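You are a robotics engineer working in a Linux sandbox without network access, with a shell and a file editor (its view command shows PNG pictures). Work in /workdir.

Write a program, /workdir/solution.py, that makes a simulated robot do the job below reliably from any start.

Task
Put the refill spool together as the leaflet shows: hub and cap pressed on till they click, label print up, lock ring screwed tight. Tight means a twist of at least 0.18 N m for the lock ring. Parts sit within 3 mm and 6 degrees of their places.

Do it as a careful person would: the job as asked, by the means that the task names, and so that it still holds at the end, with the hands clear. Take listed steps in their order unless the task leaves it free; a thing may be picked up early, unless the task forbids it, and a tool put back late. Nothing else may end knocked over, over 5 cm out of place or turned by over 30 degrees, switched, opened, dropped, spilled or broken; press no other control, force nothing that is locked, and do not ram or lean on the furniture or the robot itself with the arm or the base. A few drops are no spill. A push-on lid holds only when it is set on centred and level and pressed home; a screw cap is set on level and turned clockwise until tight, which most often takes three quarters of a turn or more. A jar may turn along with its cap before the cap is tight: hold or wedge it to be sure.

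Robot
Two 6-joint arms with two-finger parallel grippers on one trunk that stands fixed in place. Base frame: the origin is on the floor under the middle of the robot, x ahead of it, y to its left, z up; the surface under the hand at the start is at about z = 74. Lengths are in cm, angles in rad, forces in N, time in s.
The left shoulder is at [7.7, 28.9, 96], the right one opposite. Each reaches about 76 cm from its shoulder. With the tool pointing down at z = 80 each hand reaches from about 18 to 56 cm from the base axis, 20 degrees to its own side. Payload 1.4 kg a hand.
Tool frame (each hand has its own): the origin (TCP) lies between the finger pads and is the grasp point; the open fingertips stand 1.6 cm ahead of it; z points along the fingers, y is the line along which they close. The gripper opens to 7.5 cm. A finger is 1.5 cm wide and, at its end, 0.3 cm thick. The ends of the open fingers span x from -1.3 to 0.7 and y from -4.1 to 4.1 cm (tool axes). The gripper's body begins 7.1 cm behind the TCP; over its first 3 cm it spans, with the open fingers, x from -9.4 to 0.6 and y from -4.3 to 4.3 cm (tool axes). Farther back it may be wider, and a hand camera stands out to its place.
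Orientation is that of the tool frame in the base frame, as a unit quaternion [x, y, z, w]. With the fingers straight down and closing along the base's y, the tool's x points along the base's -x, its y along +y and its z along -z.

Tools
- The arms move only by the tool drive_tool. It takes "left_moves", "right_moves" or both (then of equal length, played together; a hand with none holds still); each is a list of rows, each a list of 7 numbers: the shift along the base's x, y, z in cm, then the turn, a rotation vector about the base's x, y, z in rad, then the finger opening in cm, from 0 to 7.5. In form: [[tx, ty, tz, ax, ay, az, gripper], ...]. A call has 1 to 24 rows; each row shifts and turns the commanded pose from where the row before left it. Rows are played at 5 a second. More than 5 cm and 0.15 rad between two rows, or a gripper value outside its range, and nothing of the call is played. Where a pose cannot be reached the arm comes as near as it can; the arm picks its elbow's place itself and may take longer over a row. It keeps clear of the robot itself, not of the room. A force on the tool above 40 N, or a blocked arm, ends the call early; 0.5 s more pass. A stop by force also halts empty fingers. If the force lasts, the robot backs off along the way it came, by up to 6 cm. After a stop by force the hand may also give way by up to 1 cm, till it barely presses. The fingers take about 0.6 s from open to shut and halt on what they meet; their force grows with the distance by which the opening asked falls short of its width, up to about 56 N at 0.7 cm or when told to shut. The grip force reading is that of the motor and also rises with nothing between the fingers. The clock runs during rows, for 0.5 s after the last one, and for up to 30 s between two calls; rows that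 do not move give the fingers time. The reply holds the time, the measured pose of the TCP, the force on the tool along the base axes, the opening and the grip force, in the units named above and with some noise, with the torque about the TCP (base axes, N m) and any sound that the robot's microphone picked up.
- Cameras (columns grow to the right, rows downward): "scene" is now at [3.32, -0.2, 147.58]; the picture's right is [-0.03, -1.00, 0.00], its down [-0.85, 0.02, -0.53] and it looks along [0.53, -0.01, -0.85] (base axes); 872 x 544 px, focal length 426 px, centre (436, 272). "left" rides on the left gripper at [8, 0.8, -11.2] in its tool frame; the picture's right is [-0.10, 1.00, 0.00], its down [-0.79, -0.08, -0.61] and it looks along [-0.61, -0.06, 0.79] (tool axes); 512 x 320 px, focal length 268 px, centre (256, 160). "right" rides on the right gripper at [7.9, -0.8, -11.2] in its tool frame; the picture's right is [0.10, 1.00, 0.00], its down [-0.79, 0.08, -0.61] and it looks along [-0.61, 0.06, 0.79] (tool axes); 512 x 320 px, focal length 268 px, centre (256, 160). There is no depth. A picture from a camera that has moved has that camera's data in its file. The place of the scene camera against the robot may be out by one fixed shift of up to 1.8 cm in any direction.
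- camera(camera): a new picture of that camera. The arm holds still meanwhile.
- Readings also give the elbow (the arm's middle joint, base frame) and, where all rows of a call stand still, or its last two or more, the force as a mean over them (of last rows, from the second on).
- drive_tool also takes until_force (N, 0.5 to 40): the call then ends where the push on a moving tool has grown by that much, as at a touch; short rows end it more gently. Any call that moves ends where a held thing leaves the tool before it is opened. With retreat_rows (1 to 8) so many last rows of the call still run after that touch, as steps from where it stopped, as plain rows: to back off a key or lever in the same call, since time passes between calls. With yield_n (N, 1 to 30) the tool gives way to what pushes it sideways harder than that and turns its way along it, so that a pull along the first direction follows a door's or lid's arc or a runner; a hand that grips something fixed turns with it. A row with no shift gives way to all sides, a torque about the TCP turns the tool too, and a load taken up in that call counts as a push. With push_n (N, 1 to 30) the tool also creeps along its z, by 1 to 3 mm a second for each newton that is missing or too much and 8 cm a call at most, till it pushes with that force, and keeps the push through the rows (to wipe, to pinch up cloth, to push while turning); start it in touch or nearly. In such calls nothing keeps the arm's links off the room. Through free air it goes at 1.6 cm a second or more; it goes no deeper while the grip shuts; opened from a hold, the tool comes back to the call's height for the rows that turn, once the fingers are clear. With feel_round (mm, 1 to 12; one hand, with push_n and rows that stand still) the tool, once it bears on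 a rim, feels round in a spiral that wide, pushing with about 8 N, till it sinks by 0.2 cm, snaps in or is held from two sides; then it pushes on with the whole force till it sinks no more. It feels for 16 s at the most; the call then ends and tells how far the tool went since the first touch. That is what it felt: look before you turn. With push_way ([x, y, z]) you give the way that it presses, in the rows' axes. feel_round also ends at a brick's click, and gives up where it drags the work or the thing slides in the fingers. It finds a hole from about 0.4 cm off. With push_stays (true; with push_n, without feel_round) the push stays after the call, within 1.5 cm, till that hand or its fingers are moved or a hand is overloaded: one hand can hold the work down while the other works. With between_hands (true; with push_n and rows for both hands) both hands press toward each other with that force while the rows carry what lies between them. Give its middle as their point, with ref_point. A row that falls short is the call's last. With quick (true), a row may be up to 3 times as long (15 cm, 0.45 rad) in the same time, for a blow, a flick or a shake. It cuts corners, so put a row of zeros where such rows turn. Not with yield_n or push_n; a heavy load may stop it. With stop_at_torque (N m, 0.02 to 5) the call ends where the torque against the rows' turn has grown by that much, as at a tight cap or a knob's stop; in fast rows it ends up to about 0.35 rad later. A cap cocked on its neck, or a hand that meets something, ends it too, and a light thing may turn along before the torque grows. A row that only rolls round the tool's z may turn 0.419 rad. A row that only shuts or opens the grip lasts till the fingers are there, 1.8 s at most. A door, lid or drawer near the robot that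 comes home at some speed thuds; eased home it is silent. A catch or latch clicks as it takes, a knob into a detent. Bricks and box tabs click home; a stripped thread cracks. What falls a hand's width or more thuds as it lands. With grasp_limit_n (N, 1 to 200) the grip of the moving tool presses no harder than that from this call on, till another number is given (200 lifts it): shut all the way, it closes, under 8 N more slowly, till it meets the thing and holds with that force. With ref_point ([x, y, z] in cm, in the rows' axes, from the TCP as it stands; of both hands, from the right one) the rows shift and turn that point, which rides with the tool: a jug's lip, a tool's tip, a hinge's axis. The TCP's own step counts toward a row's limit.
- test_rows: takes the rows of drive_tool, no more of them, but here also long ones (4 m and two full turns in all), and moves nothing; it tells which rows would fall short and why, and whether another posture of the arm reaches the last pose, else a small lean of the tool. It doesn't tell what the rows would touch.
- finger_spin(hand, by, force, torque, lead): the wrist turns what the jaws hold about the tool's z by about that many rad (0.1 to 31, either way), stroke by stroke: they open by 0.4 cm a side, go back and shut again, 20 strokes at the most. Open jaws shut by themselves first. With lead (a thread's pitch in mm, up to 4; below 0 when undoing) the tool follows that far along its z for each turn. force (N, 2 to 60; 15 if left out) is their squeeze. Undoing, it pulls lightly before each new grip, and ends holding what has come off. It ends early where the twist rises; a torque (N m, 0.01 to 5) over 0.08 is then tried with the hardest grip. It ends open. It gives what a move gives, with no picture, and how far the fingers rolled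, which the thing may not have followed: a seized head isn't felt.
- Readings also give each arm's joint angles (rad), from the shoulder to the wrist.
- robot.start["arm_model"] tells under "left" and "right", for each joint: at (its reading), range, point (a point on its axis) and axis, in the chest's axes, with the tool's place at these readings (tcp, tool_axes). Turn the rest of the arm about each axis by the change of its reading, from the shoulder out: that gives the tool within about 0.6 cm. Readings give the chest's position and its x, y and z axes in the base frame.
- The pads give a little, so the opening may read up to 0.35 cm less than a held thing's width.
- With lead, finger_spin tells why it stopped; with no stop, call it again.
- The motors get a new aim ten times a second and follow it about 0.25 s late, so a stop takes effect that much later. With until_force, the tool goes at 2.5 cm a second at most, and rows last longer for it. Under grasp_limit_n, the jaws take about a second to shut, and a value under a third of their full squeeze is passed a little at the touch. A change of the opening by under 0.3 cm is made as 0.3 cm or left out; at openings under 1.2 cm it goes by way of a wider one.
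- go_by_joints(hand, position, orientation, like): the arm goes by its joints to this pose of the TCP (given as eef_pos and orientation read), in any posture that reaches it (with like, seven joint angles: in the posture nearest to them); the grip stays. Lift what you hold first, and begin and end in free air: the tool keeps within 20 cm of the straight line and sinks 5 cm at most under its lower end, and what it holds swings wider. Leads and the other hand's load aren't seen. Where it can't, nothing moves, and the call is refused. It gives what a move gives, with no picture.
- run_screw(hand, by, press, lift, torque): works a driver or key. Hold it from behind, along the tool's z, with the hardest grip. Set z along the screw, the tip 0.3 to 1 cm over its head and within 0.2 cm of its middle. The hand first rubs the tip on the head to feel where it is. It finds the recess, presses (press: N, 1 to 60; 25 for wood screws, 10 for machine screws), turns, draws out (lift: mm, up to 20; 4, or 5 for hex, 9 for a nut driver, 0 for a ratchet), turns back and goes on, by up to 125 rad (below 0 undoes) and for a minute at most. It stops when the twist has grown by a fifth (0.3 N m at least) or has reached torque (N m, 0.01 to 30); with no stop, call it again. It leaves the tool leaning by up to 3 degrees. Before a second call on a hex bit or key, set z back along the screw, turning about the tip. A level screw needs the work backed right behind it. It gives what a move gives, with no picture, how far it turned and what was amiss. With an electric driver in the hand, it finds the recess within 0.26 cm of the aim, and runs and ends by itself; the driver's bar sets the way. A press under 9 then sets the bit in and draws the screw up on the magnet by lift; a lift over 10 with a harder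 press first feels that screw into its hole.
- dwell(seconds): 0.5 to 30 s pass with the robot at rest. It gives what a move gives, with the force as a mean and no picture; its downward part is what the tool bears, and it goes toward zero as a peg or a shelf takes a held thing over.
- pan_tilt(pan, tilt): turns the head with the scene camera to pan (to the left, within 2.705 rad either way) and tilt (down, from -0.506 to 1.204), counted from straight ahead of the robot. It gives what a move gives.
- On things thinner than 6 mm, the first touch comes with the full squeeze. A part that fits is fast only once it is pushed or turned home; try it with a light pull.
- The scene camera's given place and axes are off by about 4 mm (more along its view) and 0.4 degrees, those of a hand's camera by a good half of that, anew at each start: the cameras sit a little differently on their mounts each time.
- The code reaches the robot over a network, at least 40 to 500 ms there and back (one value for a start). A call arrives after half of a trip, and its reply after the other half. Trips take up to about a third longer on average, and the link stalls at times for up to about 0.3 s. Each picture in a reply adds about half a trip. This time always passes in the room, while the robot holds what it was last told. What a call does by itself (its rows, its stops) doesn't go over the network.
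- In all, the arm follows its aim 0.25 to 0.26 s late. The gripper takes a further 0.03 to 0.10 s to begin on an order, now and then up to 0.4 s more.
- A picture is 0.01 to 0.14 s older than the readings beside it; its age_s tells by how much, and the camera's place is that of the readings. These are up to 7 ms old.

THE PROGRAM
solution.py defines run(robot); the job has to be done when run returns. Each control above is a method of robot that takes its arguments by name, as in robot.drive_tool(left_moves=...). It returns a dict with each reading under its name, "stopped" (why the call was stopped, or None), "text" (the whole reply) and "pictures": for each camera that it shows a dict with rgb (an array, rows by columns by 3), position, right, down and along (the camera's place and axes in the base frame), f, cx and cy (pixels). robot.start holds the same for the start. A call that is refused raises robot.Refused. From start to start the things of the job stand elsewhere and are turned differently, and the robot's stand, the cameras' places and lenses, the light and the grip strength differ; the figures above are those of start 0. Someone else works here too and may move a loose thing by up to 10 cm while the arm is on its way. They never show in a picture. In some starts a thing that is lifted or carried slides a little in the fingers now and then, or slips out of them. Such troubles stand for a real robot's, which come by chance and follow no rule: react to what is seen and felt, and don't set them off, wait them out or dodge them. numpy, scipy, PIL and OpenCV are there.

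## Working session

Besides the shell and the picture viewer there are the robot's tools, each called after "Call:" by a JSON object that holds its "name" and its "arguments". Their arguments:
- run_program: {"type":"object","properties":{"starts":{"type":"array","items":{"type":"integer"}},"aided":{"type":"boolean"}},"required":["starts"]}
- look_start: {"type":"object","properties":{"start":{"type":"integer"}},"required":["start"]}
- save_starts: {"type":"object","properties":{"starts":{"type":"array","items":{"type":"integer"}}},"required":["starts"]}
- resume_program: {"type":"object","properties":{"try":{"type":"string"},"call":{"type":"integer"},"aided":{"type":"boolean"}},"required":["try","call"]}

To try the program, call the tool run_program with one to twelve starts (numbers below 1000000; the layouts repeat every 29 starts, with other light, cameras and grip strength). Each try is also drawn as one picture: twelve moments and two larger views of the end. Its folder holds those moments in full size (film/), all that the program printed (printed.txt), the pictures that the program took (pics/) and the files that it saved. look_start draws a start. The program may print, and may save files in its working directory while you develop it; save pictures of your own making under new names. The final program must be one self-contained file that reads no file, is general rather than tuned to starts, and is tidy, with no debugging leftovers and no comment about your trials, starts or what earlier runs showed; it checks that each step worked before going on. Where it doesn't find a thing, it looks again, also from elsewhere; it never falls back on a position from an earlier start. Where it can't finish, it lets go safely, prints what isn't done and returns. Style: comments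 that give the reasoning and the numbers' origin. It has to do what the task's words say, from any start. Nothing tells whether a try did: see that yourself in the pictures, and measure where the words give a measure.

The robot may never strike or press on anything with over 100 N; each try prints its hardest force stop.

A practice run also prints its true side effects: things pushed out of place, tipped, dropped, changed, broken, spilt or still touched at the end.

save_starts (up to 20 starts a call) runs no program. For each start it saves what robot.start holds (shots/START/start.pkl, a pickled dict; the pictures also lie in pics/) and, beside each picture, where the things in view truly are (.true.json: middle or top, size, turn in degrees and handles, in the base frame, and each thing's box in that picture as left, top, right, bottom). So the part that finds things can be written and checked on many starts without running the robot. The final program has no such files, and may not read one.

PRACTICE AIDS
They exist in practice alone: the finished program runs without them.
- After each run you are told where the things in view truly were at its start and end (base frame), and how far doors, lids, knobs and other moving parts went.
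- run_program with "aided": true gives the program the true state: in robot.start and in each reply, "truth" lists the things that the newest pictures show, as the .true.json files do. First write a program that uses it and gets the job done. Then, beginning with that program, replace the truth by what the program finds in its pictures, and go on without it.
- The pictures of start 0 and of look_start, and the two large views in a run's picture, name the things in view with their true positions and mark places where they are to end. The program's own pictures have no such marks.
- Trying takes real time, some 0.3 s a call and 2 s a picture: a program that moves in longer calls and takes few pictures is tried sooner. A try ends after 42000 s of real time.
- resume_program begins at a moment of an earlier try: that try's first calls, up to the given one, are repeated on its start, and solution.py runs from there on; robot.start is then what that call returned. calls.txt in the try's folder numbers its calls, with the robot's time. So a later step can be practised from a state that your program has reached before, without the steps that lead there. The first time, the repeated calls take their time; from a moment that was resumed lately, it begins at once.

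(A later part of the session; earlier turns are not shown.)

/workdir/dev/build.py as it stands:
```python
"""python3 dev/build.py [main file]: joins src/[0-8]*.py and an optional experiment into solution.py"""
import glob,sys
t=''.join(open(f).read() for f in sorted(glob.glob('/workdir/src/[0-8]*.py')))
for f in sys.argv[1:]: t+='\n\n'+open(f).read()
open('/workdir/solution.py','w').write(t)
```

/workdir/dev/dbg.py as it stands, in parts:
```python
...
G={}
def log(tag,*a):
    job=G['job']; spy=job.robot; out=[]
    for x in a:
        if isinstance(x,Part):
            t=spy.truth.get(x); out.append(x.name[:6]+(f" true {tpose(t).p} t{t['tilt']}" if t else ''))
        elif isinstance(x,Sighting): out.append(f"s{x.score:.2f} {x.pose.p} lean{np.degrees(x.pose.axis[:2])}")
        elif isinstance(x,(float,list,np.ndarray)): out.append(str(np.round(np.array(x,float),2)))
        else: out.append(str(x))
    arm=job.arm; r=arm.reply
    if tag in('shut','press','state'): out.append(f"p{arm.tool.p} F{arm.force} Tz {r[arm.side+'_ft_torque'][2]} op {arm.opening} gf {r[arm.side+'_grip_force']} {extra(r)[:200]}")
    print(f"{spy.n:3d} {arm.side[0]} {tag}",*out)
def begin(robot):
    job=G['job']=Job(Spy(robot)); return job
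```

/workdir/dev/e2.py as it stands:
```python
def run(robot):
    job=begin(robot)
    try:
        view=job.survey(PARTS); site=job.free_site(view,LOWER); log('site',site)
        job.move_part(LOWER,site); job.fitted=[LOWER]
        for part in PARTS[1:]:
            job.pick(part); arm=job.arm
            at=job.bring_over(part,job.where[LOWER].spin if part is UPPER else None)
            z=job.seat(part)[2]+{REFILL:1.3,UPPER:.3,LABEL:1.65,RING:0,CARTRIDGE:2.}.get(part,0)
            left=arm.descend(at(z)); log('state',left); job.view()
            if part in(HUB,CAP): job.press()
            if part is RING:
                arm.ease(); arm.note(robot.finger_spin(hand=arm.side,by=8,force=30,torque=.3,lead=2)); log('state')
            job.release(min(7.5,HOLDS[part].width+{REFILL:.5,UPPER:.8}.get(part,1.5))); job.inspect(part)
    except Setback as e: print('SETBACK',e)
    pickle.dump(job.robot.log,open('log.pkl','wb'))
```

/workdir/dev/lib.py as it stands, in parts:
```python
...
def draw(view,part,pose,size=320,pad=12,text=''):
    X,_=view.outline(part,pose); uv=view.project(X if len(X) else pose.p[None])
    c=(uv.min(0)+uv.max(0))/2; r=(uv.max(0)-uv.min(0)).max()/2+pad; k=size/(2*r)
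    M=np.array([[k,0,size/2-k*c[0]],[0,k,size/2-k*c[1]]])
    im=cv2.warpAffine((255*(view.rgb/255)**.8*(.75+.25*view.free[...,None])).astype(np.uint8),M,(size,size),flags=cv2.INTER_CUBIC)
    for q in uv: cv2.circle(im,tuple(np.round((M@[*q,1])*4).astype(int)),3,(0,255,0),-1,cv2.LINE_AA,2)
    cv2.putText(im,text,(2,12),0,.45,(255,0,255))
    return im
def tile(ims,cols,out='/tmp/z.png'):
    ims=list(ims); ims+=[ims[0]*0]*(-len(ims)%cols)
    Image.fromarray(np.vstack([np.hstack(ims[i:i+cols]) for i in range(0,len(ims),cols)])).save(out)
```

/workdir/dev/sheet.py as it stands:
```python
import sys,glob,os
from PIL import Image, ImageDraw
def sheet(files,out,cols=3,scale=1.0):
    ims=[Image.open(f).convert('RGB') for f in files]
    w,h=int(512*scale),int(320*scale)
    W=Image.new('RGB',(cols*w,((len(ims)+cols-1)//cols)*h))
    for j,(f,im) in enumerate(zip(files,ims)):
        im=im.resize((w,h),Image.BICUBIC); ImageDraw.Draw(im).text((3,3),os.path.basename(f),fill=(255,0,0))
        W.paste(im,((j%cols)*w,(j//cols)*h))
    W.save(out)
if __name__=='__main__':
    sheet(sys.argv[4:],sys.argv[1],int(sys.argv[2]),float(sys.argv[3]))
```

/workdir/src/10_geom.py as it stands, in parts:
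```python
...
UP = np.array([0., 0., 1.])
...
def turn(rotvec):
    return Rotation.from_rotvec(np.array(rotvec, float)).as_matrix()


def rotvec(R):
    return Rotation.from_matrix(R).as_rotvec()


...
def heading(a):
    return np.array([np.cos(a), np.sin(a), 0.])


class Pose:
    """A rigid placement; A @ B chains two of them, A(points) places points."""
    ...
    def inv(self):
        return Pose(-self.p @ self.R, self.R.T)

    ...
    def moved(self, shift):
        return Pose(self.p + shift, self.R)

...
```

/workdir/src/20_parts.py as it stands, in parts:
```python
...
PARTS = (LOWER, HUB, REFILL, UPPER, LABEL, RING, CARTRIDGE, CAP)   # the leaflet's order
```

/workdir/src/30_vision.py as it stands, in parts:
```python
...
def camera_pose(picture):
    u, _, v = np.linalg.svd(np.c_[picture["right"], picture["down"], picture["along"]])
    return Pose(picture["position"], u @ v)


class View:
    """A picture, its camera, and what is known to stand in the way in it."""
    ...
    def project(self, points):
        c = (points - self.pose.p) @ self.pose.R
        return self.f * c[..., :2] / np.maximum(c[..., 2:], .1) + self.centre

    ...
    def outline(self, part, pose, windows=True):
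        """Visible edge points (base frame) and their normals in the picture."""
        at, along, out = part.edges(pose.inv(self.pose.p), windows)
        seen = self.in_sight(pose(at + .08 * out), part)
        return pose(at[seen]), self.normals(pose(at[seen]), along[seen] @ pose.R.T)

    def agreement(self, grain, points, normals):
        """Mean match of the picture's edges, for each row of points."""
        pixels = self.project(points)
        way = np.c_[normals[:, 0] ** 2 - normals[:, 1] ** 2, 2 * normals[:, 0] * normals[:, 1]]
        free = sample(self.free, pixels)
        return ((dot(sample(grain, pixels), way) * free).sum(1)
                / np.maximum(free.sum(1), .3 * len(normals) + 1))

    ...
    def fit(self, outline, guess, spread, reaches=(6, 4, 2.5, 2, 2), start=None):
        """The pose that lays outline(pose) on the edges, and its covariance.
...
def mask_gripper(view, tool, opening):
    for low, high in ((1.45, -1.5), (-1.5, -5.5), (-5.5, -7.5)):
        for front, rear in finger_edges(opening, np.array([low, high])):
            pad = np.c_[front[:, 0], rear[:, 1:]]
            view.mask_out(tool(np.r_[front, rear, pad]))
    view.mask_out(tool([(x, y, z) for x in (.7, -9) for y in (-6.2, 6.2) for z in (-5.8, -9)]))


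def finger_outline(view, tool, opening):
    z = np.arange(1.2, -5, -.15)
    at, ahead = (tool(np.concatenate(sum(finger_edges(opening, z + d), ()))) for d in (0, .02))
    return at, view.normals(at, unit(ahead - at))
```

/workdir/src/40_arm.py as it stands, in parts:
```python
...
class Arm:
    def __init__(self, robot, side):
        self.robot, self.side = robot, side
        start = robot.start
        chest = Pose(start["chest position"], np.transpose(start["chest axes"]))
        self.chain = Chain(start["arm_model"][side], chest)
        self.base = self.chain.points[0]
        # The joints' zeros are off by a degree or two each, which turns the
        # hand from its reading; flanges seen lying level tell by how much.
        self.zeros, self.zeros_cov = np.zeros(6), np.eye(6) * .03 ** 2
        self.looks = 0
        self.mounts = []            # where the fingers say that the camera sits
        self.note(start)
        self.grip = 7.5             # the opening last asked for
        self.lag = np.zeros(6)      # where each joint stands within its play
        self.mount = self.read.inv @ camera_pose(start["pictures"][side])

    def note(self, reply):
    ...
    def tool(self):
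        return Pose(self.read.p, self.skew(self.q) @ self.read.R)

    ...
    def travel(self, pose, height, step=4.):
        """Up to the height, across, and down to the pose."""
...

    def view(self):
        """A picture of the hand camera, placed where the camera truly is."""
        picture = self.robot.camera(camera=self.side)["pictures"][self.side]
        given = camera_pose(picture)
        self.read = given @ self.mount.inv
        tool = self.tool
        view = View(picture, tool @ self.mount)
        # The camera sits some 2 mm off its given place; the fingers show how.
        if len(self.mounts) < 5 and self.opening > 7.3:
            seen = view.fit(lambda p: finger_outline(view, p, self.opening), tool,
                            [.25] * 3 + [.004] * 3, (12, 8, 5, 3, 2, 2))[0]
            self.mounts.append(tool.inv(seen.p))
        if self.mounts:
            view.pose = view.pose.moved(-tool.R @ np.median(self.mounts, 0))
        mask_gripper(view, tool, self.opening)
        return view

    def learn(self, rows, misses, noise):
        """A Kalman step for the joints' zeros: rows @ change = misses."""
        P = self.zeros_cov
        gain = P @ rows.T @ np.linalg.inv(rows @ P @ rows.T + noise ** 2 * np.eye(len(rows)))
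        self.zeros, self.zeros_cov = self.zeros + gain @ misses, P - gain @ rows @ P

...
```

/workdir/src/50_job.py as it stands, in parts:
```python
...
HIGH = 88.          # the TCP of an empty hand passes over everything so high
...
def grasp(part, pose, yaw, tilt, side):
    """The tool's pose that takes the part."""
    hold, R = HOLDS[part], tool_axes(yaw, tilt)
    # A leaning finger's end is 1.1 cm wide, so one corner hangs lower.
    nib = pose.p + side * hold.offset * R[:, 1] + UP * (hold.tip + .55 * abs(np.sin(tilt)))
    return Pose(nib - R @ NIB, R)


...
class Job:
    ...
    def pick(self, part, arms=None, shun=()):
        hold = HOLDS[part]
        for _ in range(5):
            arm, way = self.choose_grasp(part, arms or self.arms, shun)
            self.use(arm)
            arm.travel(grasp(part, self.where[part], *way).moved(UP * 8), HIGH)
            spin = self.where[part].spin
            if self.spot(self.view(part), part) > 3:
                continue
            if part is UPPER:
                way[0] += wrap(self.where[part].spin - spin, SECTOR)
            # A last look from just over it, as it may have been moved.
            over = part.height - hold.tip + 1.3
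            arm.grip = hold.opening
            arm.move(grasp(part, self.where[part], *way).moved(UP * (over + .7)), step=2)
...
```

Call:
{"name": "run_program", "arguments": {"starts": [0], "aided": true}}

```text
start 0: the program ran to its end; ended at 35 s after 22 calls; force stops 0; side effects: none; picture: runs/008_start0/film.png
truly, at the start (base frame, cm): lower flange middle [49.5, 4.4, 74.6], turned -85.0 degrees; filament refill middle [55.0, 38.2, 76.2], turned -91.0 degrees; upper flange middle [56.2, -20.4, 76.4], turned -94.0 degrees; label ring middle [45.3, -31.7, 76.3], turned -94.0 degrees; desiccant cartridge middle [54.4, 22.0, 76.8], turned 5.0 degrees; refill hub middle [44.0, 32.1, 77.2], turned 135.0 degrees; lock ring middle [43.4, -22.7, 75.1], turned 89.0 degrees; hub cap middle [53.2, -30.6, 75.3], turned 91.0 degrees; flange tray middle [51.9, -25.0, 75.1], turned -94.0 degrees; refill tray middle [51.9, 33.7, 74.6], turned -91.0 degrees
truly, at the end (base frame, cm): lower flange middle [49.5, 4.4, 74.6], turned -85.0 degrees; filament refill middle [55.0, 38.2, 76.2], turned -91.0 degrees; upper flange middle [56.2, -20.4, 76.4], turned -94.0 degrees; label ring middle [45.3, -31.7, 76.3], turned -94.0 degrees; lock ring middle [43.4, -22.7, 75.1], turned 89.0 degrees; hub cap middle [53.2, -30.6, 75.3], turned 91.0 degrees; refill spool leaflet middle [78.3, 5.5, 87.3], turned -92.0 degrees; refill tray middle [51.9, 33.7, 74.6], turned -91.0 degrees; flange tray middle [51.9, -25.0, 75.1], turned -94.0 degrees
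truly, parts that move: near end flap turns from 0 (shut) to 170 (open) degrees: 150 at the start, 150 to 150 on the way, 150 at the end
  5 l survey lower  true [49.5  4.4 74. ] t0 s0.87 [49.1  2.7 74. ] lean[0.03 0.19]
  5 l survey hub true [44.  32.1 74.4] t0 s0.81 [43.6  30.52 74.28] lean[-0.21  0.03]
  5 l survey refill true [55.  38.2 74.4] t0 s0.92 [54.55 36.54 74.33] lean[0.31 0.38]
  5 l survey upper  true [ 56.2 -20.4  76.2] t0 s0.78 [ 55.85 -22.14  76.38] lean[0.15 0.19]
  5 l survey label  true [ 45.3 -31.7  76.2] t0 s0.99 [ 45.06 -33.62  76.22] lean[0.09 0.11]
  5 l survey lock r true [ 43.4 -22.7  74.4] t0 s0.92 [ 43.17 -24.56  74.27] lean[-0.3   0.13]
  5 l survey desicc true [54.4 22.  74.4] t0 s0.87 [54.07 20.43 74.29] lean[-0.08  0.02]
  5 l survey cap true [ 53.2 -30.6  74.4] t0 s0.91 [ 53.5  -32.85  74.31] lean[0.02 0.03]
  5 l site [31. -3. 74.]
  9 l spot lower  true [49.5  4.4 74. ] t0 s0.88 [49.55  3.02 75.12] lean[-1.39  3.6 ]
 16 l spot lower  true [49.5  4.4 74. ] t0 s0.85 [49.41  3.71 75.24] lean[-0.55  0.19]
 21 l grasp [-2.06  0.07 -1.  ] -0.22 [-0.06 -0.01 -0.22]
 22 l shut p[49.14  3.88 77.06] F[-0.9  0.7  0.7] Tz -0.02 op 0.0 gf 38.7 
SETBACK the fingers missed the lower flange
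```

```bash
cd /workdir; cat runs/008_start0/calls.txt | head -24 | cut -c1-150; cat >> dev/lib.py <<'E'
def load_pic(run,n,cam=None):
    f=glob.glob(f'/workdir/runs/{run}*/pics/{n:03d}_{cam or "*"}.png')[0]; j=json.load(open(f[:-4]+'.json'))
    return f,j
E
cat runs/008_start0/pics/009_left.json; ls runs/008_start0/pics; python3 dev/sheet.py /tmp/z.png 2 1.2 runs/008_start0/pics/009_left.png runs/008_start0/pics/016_left.png
```

```text
1 3.2 s drive_tool
2 4.3 s drive_tool
3 6.8 s drive_tool
4 7.9 s drive_tool
5 8.0 s camera
6 18.0 s drive_tool
7 18.9 s drive_tool
8 20.3 s drive_tool
9 20.5 s camera
10 22.3 s drive_tool
11 23.4 s drive_tool
12 24.5 s drive_tool
13 25.6 s drive_tool
14 26.5 s drive_tool
15 27.4 s drive_tool
16 27.6 s camera
17 28.8 s drive_tool
18 29.9 s drive_tool
19 31.0 s drive_tool
20 32.1 s drive_tool
21 33.2 s drive_tool
22 34.7 s drive_tool
000_left.json
000_left.png
000_right.json
000_right.png
000_scene.json
000_scene.png
006_scene.json
006_scene.png
011_left.json
011_left.png
019_left.json
019_left.pngcat: runs/008_start0/pics/009_left.json: No such file or directory
Traceback (most recent call last):
  File "/workdir/dev/sheet.py", line 12, in <module>
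    sheet(sys.argv[4:],sys.argv[1],int(sys.argv[2]),float(sys.argv[3]))
    ~~~~~^^^^^^^^^^^^^^^^^^^^^^^^^^^^^^^^^^^^^^^^^^^^^^^^^^^^^^^^^^^^^^
  File "/workdir/dev/sheet.py", line 4, in sheet
    ims=[Image.open(f).convert('RGB') for f in files]
         ~~~~~~~~~~^^^
FileNotFoundError: [Errno 2] No such file or directory: 'runs/008_start0/pics/009_left.png'
```

View /tmp/z.png

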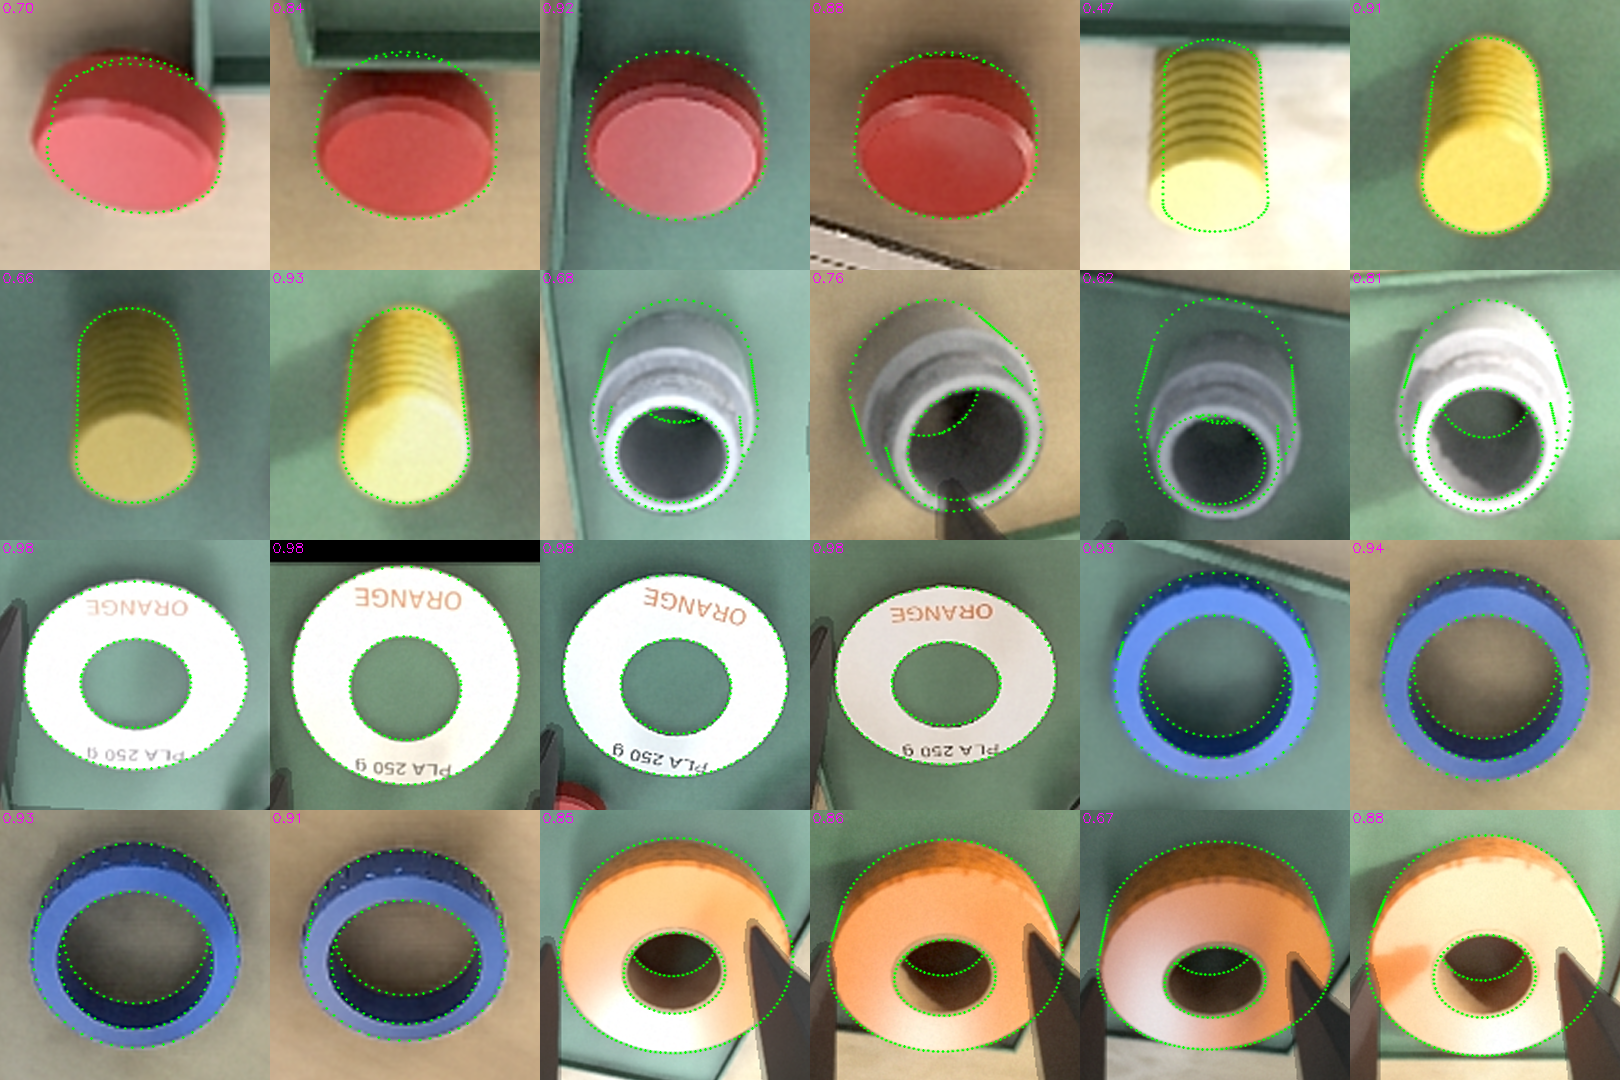

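```bash
cd /workdir; cat > /tmp/m.py <<'E'
exec(open('/workdir/dev/lib.py').read())
s=pickle.load(open('shots/0/start.pkl','rb'))
class R: start=s
a=Arm(R,'left')
def P(f):
    j=json.load(open(f[:-4]+'.json')); return j
print(P('runs/008_start0/pics/011_left.png'))
ims=[]
for f in ['runs/008_start0/pics/000_left.png','runs/008_start0/pics/011_left.png']+sorted(glob.glob('runs/007_start0/pics/0*_left.png'))[1:3]:
    j=P(f); pic=dict(rgb=np.array(Image.open(f).convert('RGB')),position=j['position'] if 'position' in j else j['position_cm'],right=j['right'],down=j['down'],along=j['along'],f=j['f'] if 'f' in j else j['focal_px'],cx=256,cy=160)
    cam=camera_pose(pic); tool=cam@a.mount.inv; v=View(pic,cam)
    p,cov=v.fit(lambda p:finger_outline(v,p,7.49),tool,[.25]*3+[.004]*3,(12,8,5,3,2,2))
    at,n=finger_outline(v,p,7.49); print(f,np.round(tool.inv(p.p),2),np.round(np.sqrt(np.diag(cov))[:3],3),v.agreement(v.grain,at[None],n))
    im=cv2.resize(pic['rgb'],None,fx=1.5,fy=1.5)
    for q in v.project(at): cv2.circle(im,tuple(np.round((q+.5)*1.5).astype(int)),1,(0,255,0),-1)
    ims.append(im)
tile(ims,2)
E
python3 /tmp/m.py
```

```text
{'position': [53.24, 10.02, 94.02], 'right': [0.8313, -0.5545, -0.0413], 'down': [-0.3934, -0.639, 0.661], 'along': [-0.3928, -0.5332, -0.7493], 'f': 267.9, 'cx': 256.0, 'cy': 160.0, 'age_s': 0.023}
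runs/008_start0/pics/000_left.png [ 0.27 -0.04  0.17] [0.015 0.013 0.039] [0.414019]
runs/008_start0/pics/011_left.png [0.13 0.02 0.46] [0.012 0.023 0.05 ] [0.42869319]
runs/007_start0/pics/003_left.png [ 0.64 -0.19 -0.43] [0.013 0.01  0.022] [0.81693939]
runs/007_start0/pics/009_left.png [ 0.64 -0.19 -0.45] [0.013 0.01  0.023] [0.78971197]
```

View /tmp/z.png

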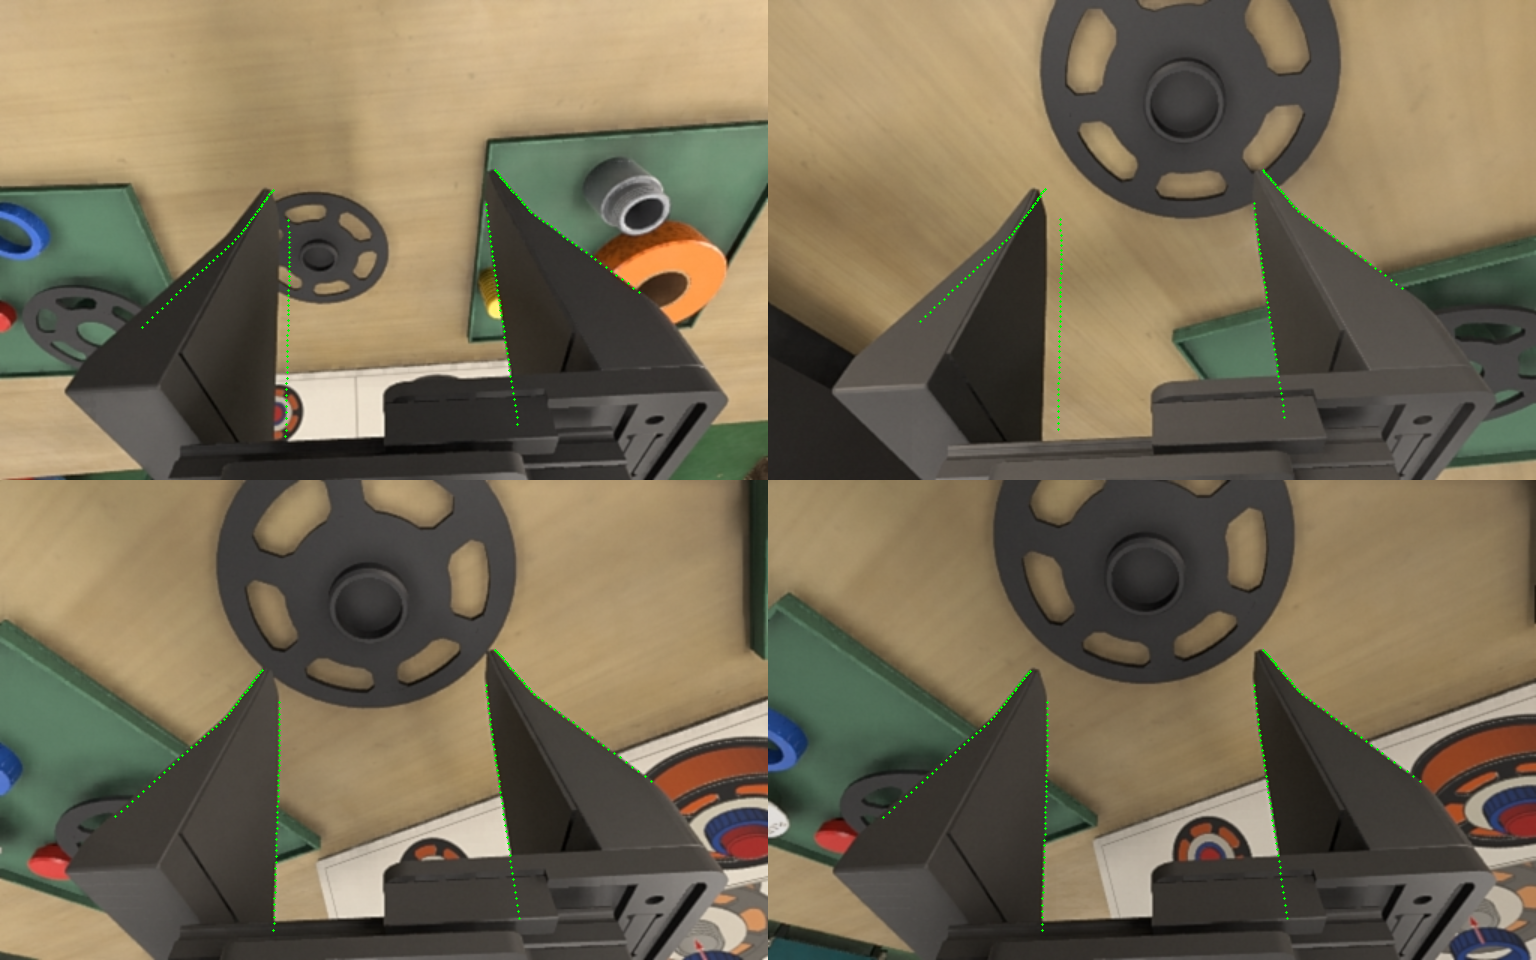

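```bash
cd /workdir; cat >> src/30_vision.py <<'E'


def find_fingers(view, tool, opening):
    """How far the fingers seem from their place (tool axes), and the match."""
    def match(pose, shifts, grain):
        at, normals = finger_outline(view, pose, opening)
        return view.agreement(grain, at + shifts[:, None], normals)
    grid = np.array(list(product(np.arange(-1.05, 1.06, .15), repeat=3)))
    rough = tool.moved(grid[match(tool, grid, cv2.GaussianBlur(view.grain, (0, 0), 1.5)).argmax()])
    pose = view.fit(lambda p: finger_outline(view, p, opening), tool, [.4] * 3 + [.004] * 3,
                    (5, 3, 2, 2), rough)[0]
    return tool.inv(pose.p), match(pose, np.zeros((1, 3)), view.grain)[0]
E
cat > /tmp/m.py <<'E'
exec(open('/workdir/dev/lib.py').read())
def one(st,pic,c):
    tool=Pose(st[c+'_eef_pos'],Rotation.from_quat(st[c+'_orientation']).as_matrix())
    return find_fingers(View(pic,camera_pose(pic)),tool,st[c+'_opening'])
t=time.time(); A=[]
for k in range(29):
    s=pickle.load(open(f'shots/{k}/start.pkl','rb'))
    for c in('left','right'): m,a=one(s,s['pictures'][c],c); A.append([*m,a])
A=np.array(A); print(time.time()-t,A.mean(0),A.std(0),abs(A).max(0),np.sort(A[:,3]).round(2))
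for d in sorted(glob.glob('runs/006*')):
    log=pickle.load(open(d+'/log.pkl','rb'))
    for c in('left','right'):
        B=np.array([np.r_[one(st,r['pictures'][c],c)] for tag,cc,st,r in log if cc==c and tag!='side'])
        M=np.median(B[:,:3],0); print(d[-7:],c,M.round(2),A[2*int(d.split('start')[1])+(c=='right')].round(2),np.linalg.norm(B[:,:3]-M,axis=1).round(2)[np.argsort(B[:,3])],np.sort(B[:,3])[[0,3,-1]].round(2))
E
python3 /tmp/m.py
```

```text
4.22345495223999 [0.02242565 0.02483579 0.03126626 0.80188062] [0.22842335 0.16453825 0.21285435 0.03785945] [0.62607764 0.42996665 0.4521319  0.8886742 ] [0.7  0.71 0.73 0.73 0.74 0.75 0.75 0.75 0.76 0.76 0.76 0.76 0.77 0.78 0.78 0.78 0.79 0.79 0.79 0.79 0.79 0.8  0.8  0.8  0.8  0.8  0.8  0.81 0.81 0.81 0.81
 0.81 0.81 0.81 0.82 0.82 0.82 0.82 0.82 0.82 0.83 0.83 0.83 0.83 0.83 0.83 0.83 0.83 0.84 0.84 0.84 0.84 0.84 0.85 0.85 0.86 0.86 0.89]
start10 left [-0.21 -0.08  0.02] [-0.2  -0.13  0.02  0.86] [0.09 0.03 0.07 0.16 0.12 0.09 0.1  0.06 0.12 0.05 0.03 0.14] [0.74 0.77 0.88]
start10 right [-0.18  0.11  0.45] [-0.18  0.1   0.43  0.84] [0.09 0.11 0.04 0.04 0.13 0.11 0.03 0.08 0.06 0.02 0.19 0.15] [0.75 0.77 0.87]
start15 left [ 0.22 -0.03  0.13] [ 0.21 -0.04  0.1   0.85] [0.11 0.07 0.03 0.03 0.08 0.02 0.08 0.07 0.02 0.04 0.04 0.05] [0.73 0.77 0.81]
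start15 right [-0.02  0.06  0.14] [-0.02  0.05  0.11  0.83] [0.13 0.01 0.05 0.11 0.03 0.06 0.21 0.16 0.17 0.04 0.03 0.04] [0.68 0.78 0.87]
_start2 left [-0.25  0.06  0.05] [-0.22  0.05  0.08  0.73] [0.05 0.07 0.02 0.14 0.08 0.09 0.04 0.02 0.08 0.07 0.1  0.05] [0.71 0.78 0.85]
_start2 right [ 0.14 -0.04 -0.31] [ 0.21 -0.04 -0.27  0.8 ] [0.12 0.01 0.04 0.05 0.33 0.03 0.07 0.03 0.04 0.05 0.02] [0.74 0.8  0.85]
_start4 left [ 0.28 -0.06 -0.14] [ 0.28 -0.08 -0.11  0.76] [0.05 0.01 0.12 0.1  0.05 0.07 0.03 0.01 0.11 0.03 0.06 0.08] [0.77 0.8  0.85]
_start4 right [-0.31  0.05  0.32] [-0.34  0.07  0.28  0.85] [0.02 0.11 0.05 0.15 0.04 0.13 0.06 0.07 0.15 0.08 0.09 0.04] [0.74 0.79 0.85]
```

```bash
cd /workdir; python3 - <<'E'
p='src/40_arm.py'; t=open(p).read()
a=t.index("    def view(self"); b=t.index("    def learn(self")
t=t[:a]+'''    def view(self, picture=None):
        """A picture of the hand camera, placed where the camera truly is."""
        picture = picture or self.robot.camera(camera=self.side)["pictures"][self.side]
        given = camera_pose(picture)
        empty = self.opening > 7.3 and len(self.mounts) < 9
        if empty:
            mount = self.read.inv @ given
            self.mounts.append(np.r_[mount.p, rotvec(mount.R)])
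        mount = np.median(self.mounts, 0)
        mount = Pose(mount[:3], turn(mount[3:]))
        self.read = given @ mount.inv       # the arm creeps on after its reading
        tool = self.tool
        view = View(picture, tool @ mount)
        # The camera sits some millimetres off its given place; the fingers
        # show by how much.
        if empty:
            offset, match = find_fingers(view, tool, self.opening)
            self.offsets += [offset] * int(match > .6)
        if self.offsets:
            view.pose = view.pose.moved(-tool.R @ np.median(self.offsets, 0))
        mask_gripper(view, tool, self.opening)
        return view

'''+t[b:]
t=t.replace("        self.mounts = []            # where the fingers say that the camera sits\n","        self.mounts, self.offsets = [], []      # the camera's place on the hand\n")
t=t.replace('''        self.mount = self.read.inv @ camera_pose(start["pictures"][side])\n''','''        self.view(start["pictures"][side])\n''')
open(p,'w').write(t)
p='src/50_job.py'; t=open(p).read()
t=t.replace('''            arm.travel(grasp(part, self.where[part], *way).moved(UP * 8), HIGH)
''','''            tool = grasp(part, self.where[part], *way)
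            arm.travel(tool.moved(UP * 8 - 2.5 * heading(way[0])), HIGH)
''')
open(p,'w').write(t)
p='dev/dbg.py'; t=open(p).read()
t=t.replace('''    arm=job.arm; r=arm.reply
''','''    arm=job.arm; r=arm.reply
    S=[x for x in a if isinstance(x,Sighting)]
    if S and tag!='survey':
        v=G['view']; P=[x for x in a if isinstance(x,Part)][0]
        G['fits'].append(dict(n=spy.n,tag=tag,part=P.name,pose=(S[0].pose.p,S[0].pose.R),score=S[0].score,pic=spy.npic,cam=(v.pose.p,v.pose.R),f=v.f,tool=(G['tool'].p,G['tool'].R),opening=G['opening'],solids=[(q.name,w.p,w.R) for q,w in v.solids],truth={q.name:t for q,t in spy.truth.items()}))
''').replace("G={}","""G={'fits':[]}
_view=Arm.view
def _v(self,*a):
    v=G['view']=_view(self,*a); G['tool']=self.tool; G['opening']=self.opening; return v
Arm.view=_v
def dump():
    pickle.dump(G['job'].robot.log,open('log.pkl','wb')); pickle.dump(G['fits'],open('fits.pkl','wb'))""").replace("s.n=0\n","s.n=0; s.npic=0\n").replace("s.n+=1;","s.n+=1; s.npic+=name=='camera';")
open(p,'w').write(t)
E
sed -i "s/    pickle.dump(job.robot.log,open('log.pkl','wb'))/    finally: dump()/" dev/e2.py
cat >> dev/lib.py <<'E'
BYNAME={p.name:p for p in PARTS}
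def load_fits(run):
    out=[]
    for d in sorted(glob.glob(f'/workdir/runs/{run}*')):
        if not os.path.exists(d+'/fits.pkl'): continue
        pics=[f for f in sorted(glob.glob(d+'/pics/*.png')) if not os.path.basename(f).startswith('000')]
        for f in pickle.load(open(d+'/fits.pkl','rb')): f['file']=pics[f['pic']-1]; f['run']=os.path.basename(d); out.append(f)
    return out
def fit_view(f):
    v=View(dict(rgb=np.array(Image.open(f['file']).convert('RGB')),f=f['f'],cx=256,cy=160),Pose(*f['cam']))
    mask_gripper(v,Pose(*f['tool']),f['opening']); v.solids=[(BYNAME[n],Pose(p,R)) for n,p,R in f['solids']]
    return v,BYNAME[f['part']],Pose(*f['pose'])
def whole(fs,scale=1):
    v=fit_view(fs[0])[0]; im=cv2.resize((255*(v.rgb/255)**.8).astype(np.uint8),None,fx=scale,fy=scale,interpolation=cv2.INTER_CUBIC); txt=str(fs[0]['n'])
    for f,c in zip(fs,[(0,255,0),(255,0,255),(0,255,255),(255,255,0)]*3):
        v,part,pose=fit_view(f); txt+=f" {f['tag']}:{part.name[:3]} {f['score']:.2f}"
        for q in v.project(v.outline(part,pose)[0]): cv2.circle(im,tuple(np.round(((q+.5)*scale-.5)*4).astype(int)),3,c,-1,cv2.LINE_AA,2)
    cv2.putText(im,txt,(2,12),0,.45,(255,0,0)); return im
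E
cat > dev/show.py <<'E'
"""python3 dev/show.py RUN cols scale n1 n2 ... : the pictures at these call numbers with their fits -> /tmp/z.png"""
exec(open('/workdir/dev/lib.py').read())
F=load_fits(sys.argv[1]); tile([whole([f for f in F if f['n']==int(n)],float(sys.argv[3])) for n in sys.argv[4:]],int(sys.argv[2]))
E
python3 dev/build.py dev/dbg.py dev/e2.py
```

```text
(no output)
```

Call:
{"name": "run_program", "arguments": {"starts": [0], "aided": true}}

```text
start 0: the program ran to its end; ended at 181 s after 144 calls; force stops 0; side effects: rs flange is still touched; picture: runs/009_start0/film.png
truly, at the start (base frame, cm): lower flange middle [49.5, 4.4, 74.6], turned -85.0 degrees; filament refill middle [55.0, 38.2, 76.2], turned -91.0 degrees; upper flange middle [56.2, -20.4, 76.4], turned -94.0 degrees; label ring middle [45.3, -31.7, 76.3], turned -94.0 degrees; desiccant cartridge middle [54.4, 22.0, 76.8], turned 5.0 degrees; refill hub middle [44.0, 32.1, 77.2], turned 135.0 degrees; lock ring middle [43.4, -22.7, 75.1], turned 89.0 degrees; hub cap middle [53.2, -30.6, 75.3], turned 91.0 degrees; flange tray middle [51.9, -25.0, 75.1], turned -94.0 degrees; refill tray middle [51.9, 33.7, 74.6], turned -91.0 degrees
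truly, at the end (base frame, cm): lower flange middle [31.8, -2.1, 74.6], turned -16.0 degrees; filament refill middle [31.7, -2.0, 76.2], turned -145.0 degrees; upper flange middle [55.5, -21.5, 77.0], turned -92.0 degrees; label ring middle [45.3, -31.7, 76.3], turned -94.0 degrees; desiccant cartridge middle [54.4, 22.0, 76.8], turned 5.0 degrees; refill hub middle [31.8, -2.1, 77.2], turned 84.0 degrees; lock ring middle [43.4, -22.7, 75.1], turned 89.0 degrees; hub cap middle [53.2, -30.6, 75.3], turned 91.0 degrees; flange tray middle [51.9, -25.0, 75.1], turned -94.0 degrees; refill tray middle [51.9, 33.7, 74.6], turned -91.0 degrees; refill spool leaflet middle [78.3, 5.5, 87.3], turned -92.0 degrees; near end flap middle [40.0, 78.5, 74.1], turned to 150.0 degrees (shut 0.0, open 170.0)
truly, parts that move: near end flap turns from 0 (shut) to 170 (open) degrees: 150 at the start, 150 to 150 on the way, 150 at the end
0.06 -0.15]
 54 l shut p[44.33 32.61 77.51] F[-0.4  0.8  1.7] Tz 0.02 op 4.86 gf 56.3 
 56 l load hub true [43.8 32.2 76.4] t1 s0.83 [43.94 32.61 76.52] lean[ 0.64 -0.98]
 60 l load hub true [31.8 -2.  78.4] t1 s0.86 [31.21 -3.12 78.62] lean[-0.35 -0.27]
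 60 l spot lower  true [31.7 -1.8 74. ] t0 s0.90 [31.03 -2.99 74.25] lean[0.22 0.12]
 62 l load hub true [31.6 -1.6 76.4] t1 s0.88 [31.04 -2.91 76.55] lean[ 0.1  -0.36]
 62 l spot lower  true [31.7 -1.8 74. ] t0 s0.95 [31.1  -3.09 74.22] lean[-0.02  0.36]
 71 l state 0.02 p[31.25 -3.29 77.8 ] F[-1.3  2.3  2.6] Tz 0.02 op 4.86 gf 56.3 
 72 l load hub true [31.9 -1.9 74.5] t0 s0.88 [31.22 -3.25 74.63] lean[-0.02  0.13]
 73 l press p[31.25 -3.39 77.66] F[-1.2  1.6  8.2] Tz 0.0 op 4.86 gf 56.1 
 74 l press p[31.21 -3.46 77.38] F[-3.1  3.8 16.2] Tz -0.04 op 4.86 gf 55.9 heard: snap
 81 l spot lower  true [31.9 -2.  74. ] t0 s0.67 [31.19 -3.43 74.3 ] lean[-0.19  0.25]
 81 l inspect hub true [31.9 -2.  74.4] t0 s0.84 [31.18 -3.4  74.72] lean[-0.17  0.32] [-0.01  0.02  0.02]
 85 l spot refill true [55.  38.2 74.4] t0 s0.94 [55.45 38.43 74.8 ] lean[ 1.03 -0.24]
 88 l spot refill true [55.  38.2 74.4] t0 s0.89 [55.39 38.71 74.78] lean[ 1.18 -1.05]
 96 l grasp [-0.37  0.   -1.  ] -0.36 [ 0.01  0.04 -0.36]
 97 l shut p[53.88 34.75 78.3 ] F[-0.1 -0.6  1. ] Tz -0.08 op 3.72 gf 56.3 
100 l load refill true [55.4 38.  76.1] t1 s0.66 [55.43 38.63 76.84] lean[-0.23  2.75]
104 l load refill true [39.1  1.2 82.1] t4 s0.84 [38.64  0.23 82.95] lean[-1.93 -2.39]
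104 l spot lower  true [31.9 -2.  74. ] t0 s0.73 [31.34 -2.94 74.25] lean[-0.09 -0.2 ]
111 l load refill true [32.1 -1.8 80.8] t2 s0.87 [31.34 -3.05 81.4 ] lean[-0.49 -0.69]
123 l state 2.47 p[27.35 -4.46 82.36] F[ 0.4 -0.8  3.4] Tz 0.02 op 3.72 gf 56.1 
124 l load refill true [32.2 -1.6 78.1] t2 s0.86 [31.38 -3.07 78.42] lean[-0.13 -0.05]
130 l spot refill true [31.7 -2.  74.4] t0 s0.81 [31.04 -3.35 74.69] lean[-0.19  0.18]
130 l neck hub true [31.8 -2.1 74.4] t0 s0.88 [31.11 -3.38 74.69] lean[-0.02  0.05]
130 l inspect refill true [31.7 -2.  74.4] t0 s0.95 [31.05 -3.37 74.65] lean[-0.73  0.88] [-0.05  0.01 -0.04]
136 r spot upper  true [ 56.2 -20.4  76.2] t0 s0.82 [ 56.91 -20.36  76.68] lean[-2.18 -1.96]
140 r spot upper  true [ 56.2 -20.4  76.2] t0 s0.82 [ 56.6  -20.73  76.38] lean[-0.06  0.12]
143 r grasp [-0.6  0.  -1. ] 0.03 [-0.13 -0.    0.03]
144 r shut p[ 52.97 -26.1   77.52] F[-3.4 -0.3  1.8] Tz -0.03 op 0.0 gf 42.8 
SETBACK the fingers missed the upper flange
```

```bash
cd /workdir; python3 dev/show.py 009 3 1 100 104 111 124 130 140; python3 - <<'E'
import pickle,numpy as np
log=pickle.load(open('runs/009_start0/log.pkl','rb'))
for i in list(range(111,123))+list(range(140,144)):
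    n,k,r=log[i]; h='left' if i<130 else 'right'
    if n=='drive_tool': print(i+1,np.round(np.sum(k[h+'_moves'],0)[:3],2),r[h+'_eef_pos'],r[h+'_wrist_force'],r[h+'_opening'])
E
```

```text
112 [-0.13  0.38 -0.81] [27.24, -4.37, 84.82] [0.6, -2.8, -2.6] 3.72
113 [ 0.11 -0.1  -0.45] [27.34, -4.47, 85.12] [-1.5, 2.6, -2.4] 3.72
114 [-0.01  0.04 -0.37] [27.39, -4.52, 84.84] [-1.4, 2.0, -3.0] 3.72
115 [-0.12  0.19 -0.17] [27.33, -4.53, 84.84] [0.3, -1.4, -2.9] 3.72
116 [-0.    0.1  -0.09] [27.43, -4.44, 84.77] [0.7, -2.2, -3.0] 3.72
117 [-0.1   0.01 -0.02] [27.34, -4.36, 84.68] [0.9, -0.4, -2.1] 3.72
118 [-0.01 -0.07 -0.5 ] [27.19, -4.36, 84.22] [-1.6, 1.9, -1.8] 3.72
119 [ 0.12 -0.04 -0.59] [27.41, -4.35, 83.79] [-1.6, 2.9, -1.7] 3.72
120 [-0.08 -0.08 -0.5 ] [27.42, -4.6, 83.36] [0.3, -0.1, -1.7] 3.72
121 [-0.09  0.17 -0.5 ] [27.23, -4.28, 82.78] [-1.6, 2.6, -1.9] 3.72
122 [ 0.04 -0.05 -0.58] [27.36, -4.4, 82.37] [-1.4, 1.5, 0.2] 3.72
123 [-0.03 -0.03 -0.5 ] [27.35, -4.46, 82.36] [0.4, -0.8, 3.4] 3.72
141 [ 0.03 -0.07 -0.43] [53.03, -26.02, 78.95] [1.7, 0.4, 0.1] 2.51
142 [-0.09 -0.06 -1.18] [53.0, -26.05, 78.21] [-1.8, 1.1, 0.6] 2.51
143 [ 0.11 -0.02 -0.48] [52.95, -26.08, 77.76] [-5.7, 0.3, 1.3] 2.51
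144 [0. 0. 0.] [52.97, -26.1, 77.52] [-3.4, -0.3, 1.8] 0.0
```

View /tmp/z.png

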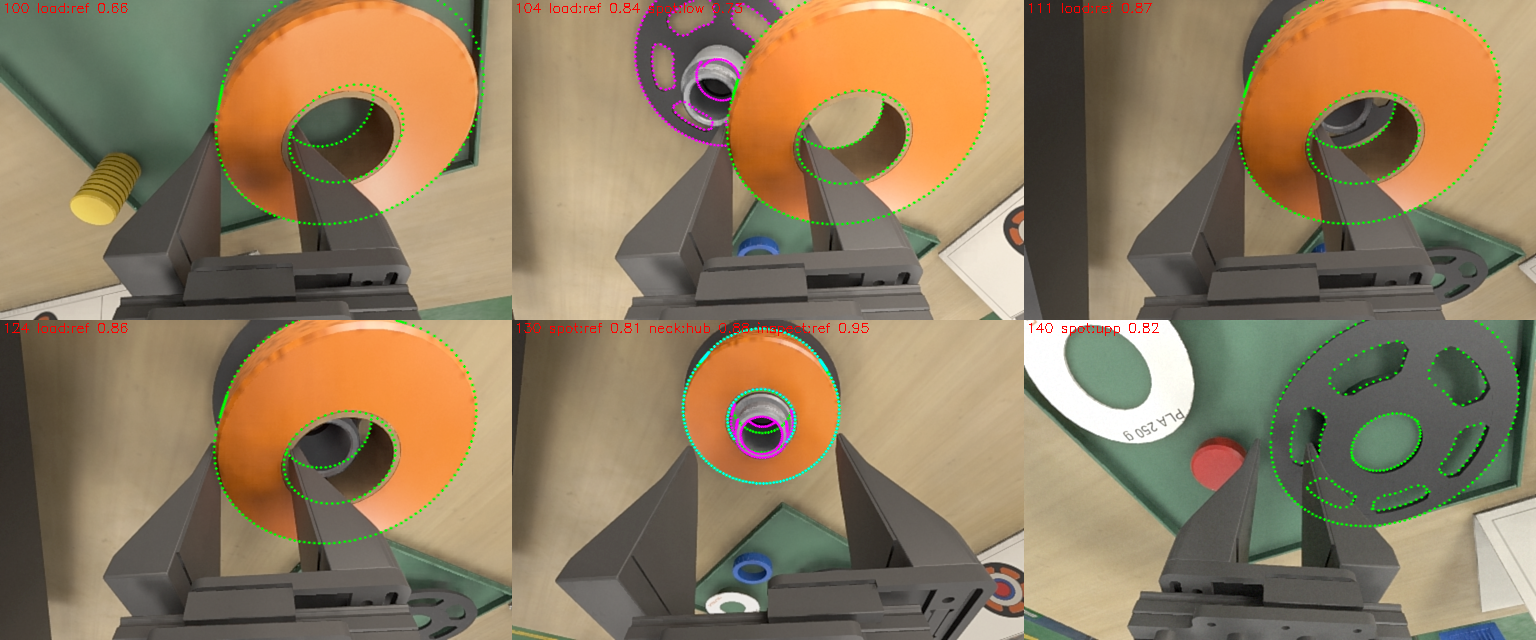

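```bash
cd /workdir; ls runs/009_start0/film; python3 -c "
from PIL import Image
im=Image.open('runs/009_start0/film.png'); im.crop((640,600,1280,1000)).resize((960,600)).save('/tmp/z.png')"
```

```text
00_0s.png
01_17s.png
02_29s.png
03_47s.png
04_58s.png
05_75s.png
06_85s.png
07_102s.png
08_117s.png
09_141s.png
10_157s.png
11_181s.png
```

View /tmp/z.png

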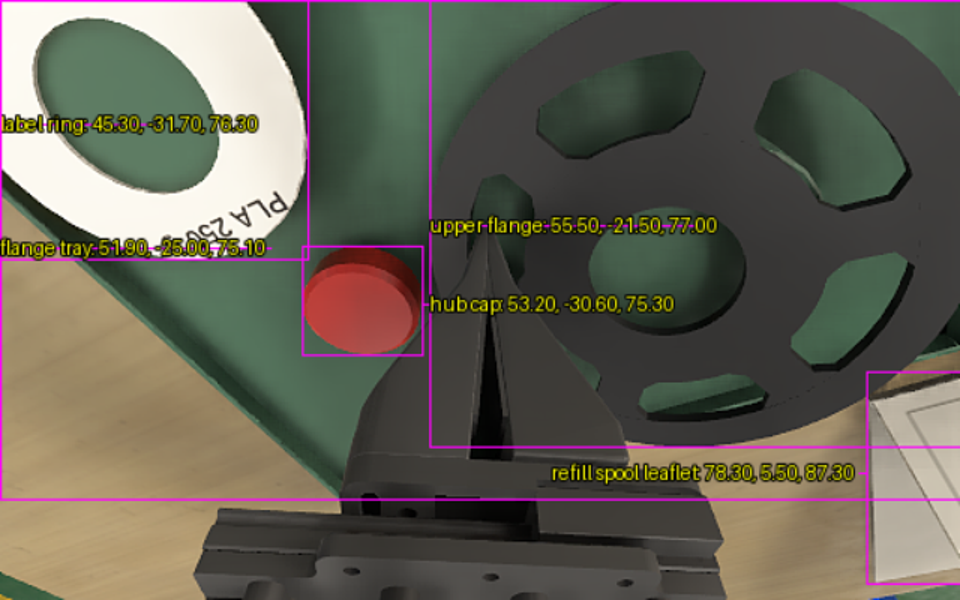

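```bash
cd /workdir
cat > /tmp/zm.py <<'E'
exec(open('/workdir/dev/lib.py').read())
F=load_fits('009'); ims=[]
for n,name in ((88,'refill'),(104,'refill'),(130,'hub'),(56,'hub'),(81,'hub'),(62,'lower flange')):
    f=[f for f in F if f['n']==n and f['part']==name][0]; v,part,pose=fit_view(f); ims.append(draw(v,part,pose,500))
tile(ims,3)
E
python3 /tmp/zm.py
```

```text
(no output)
```

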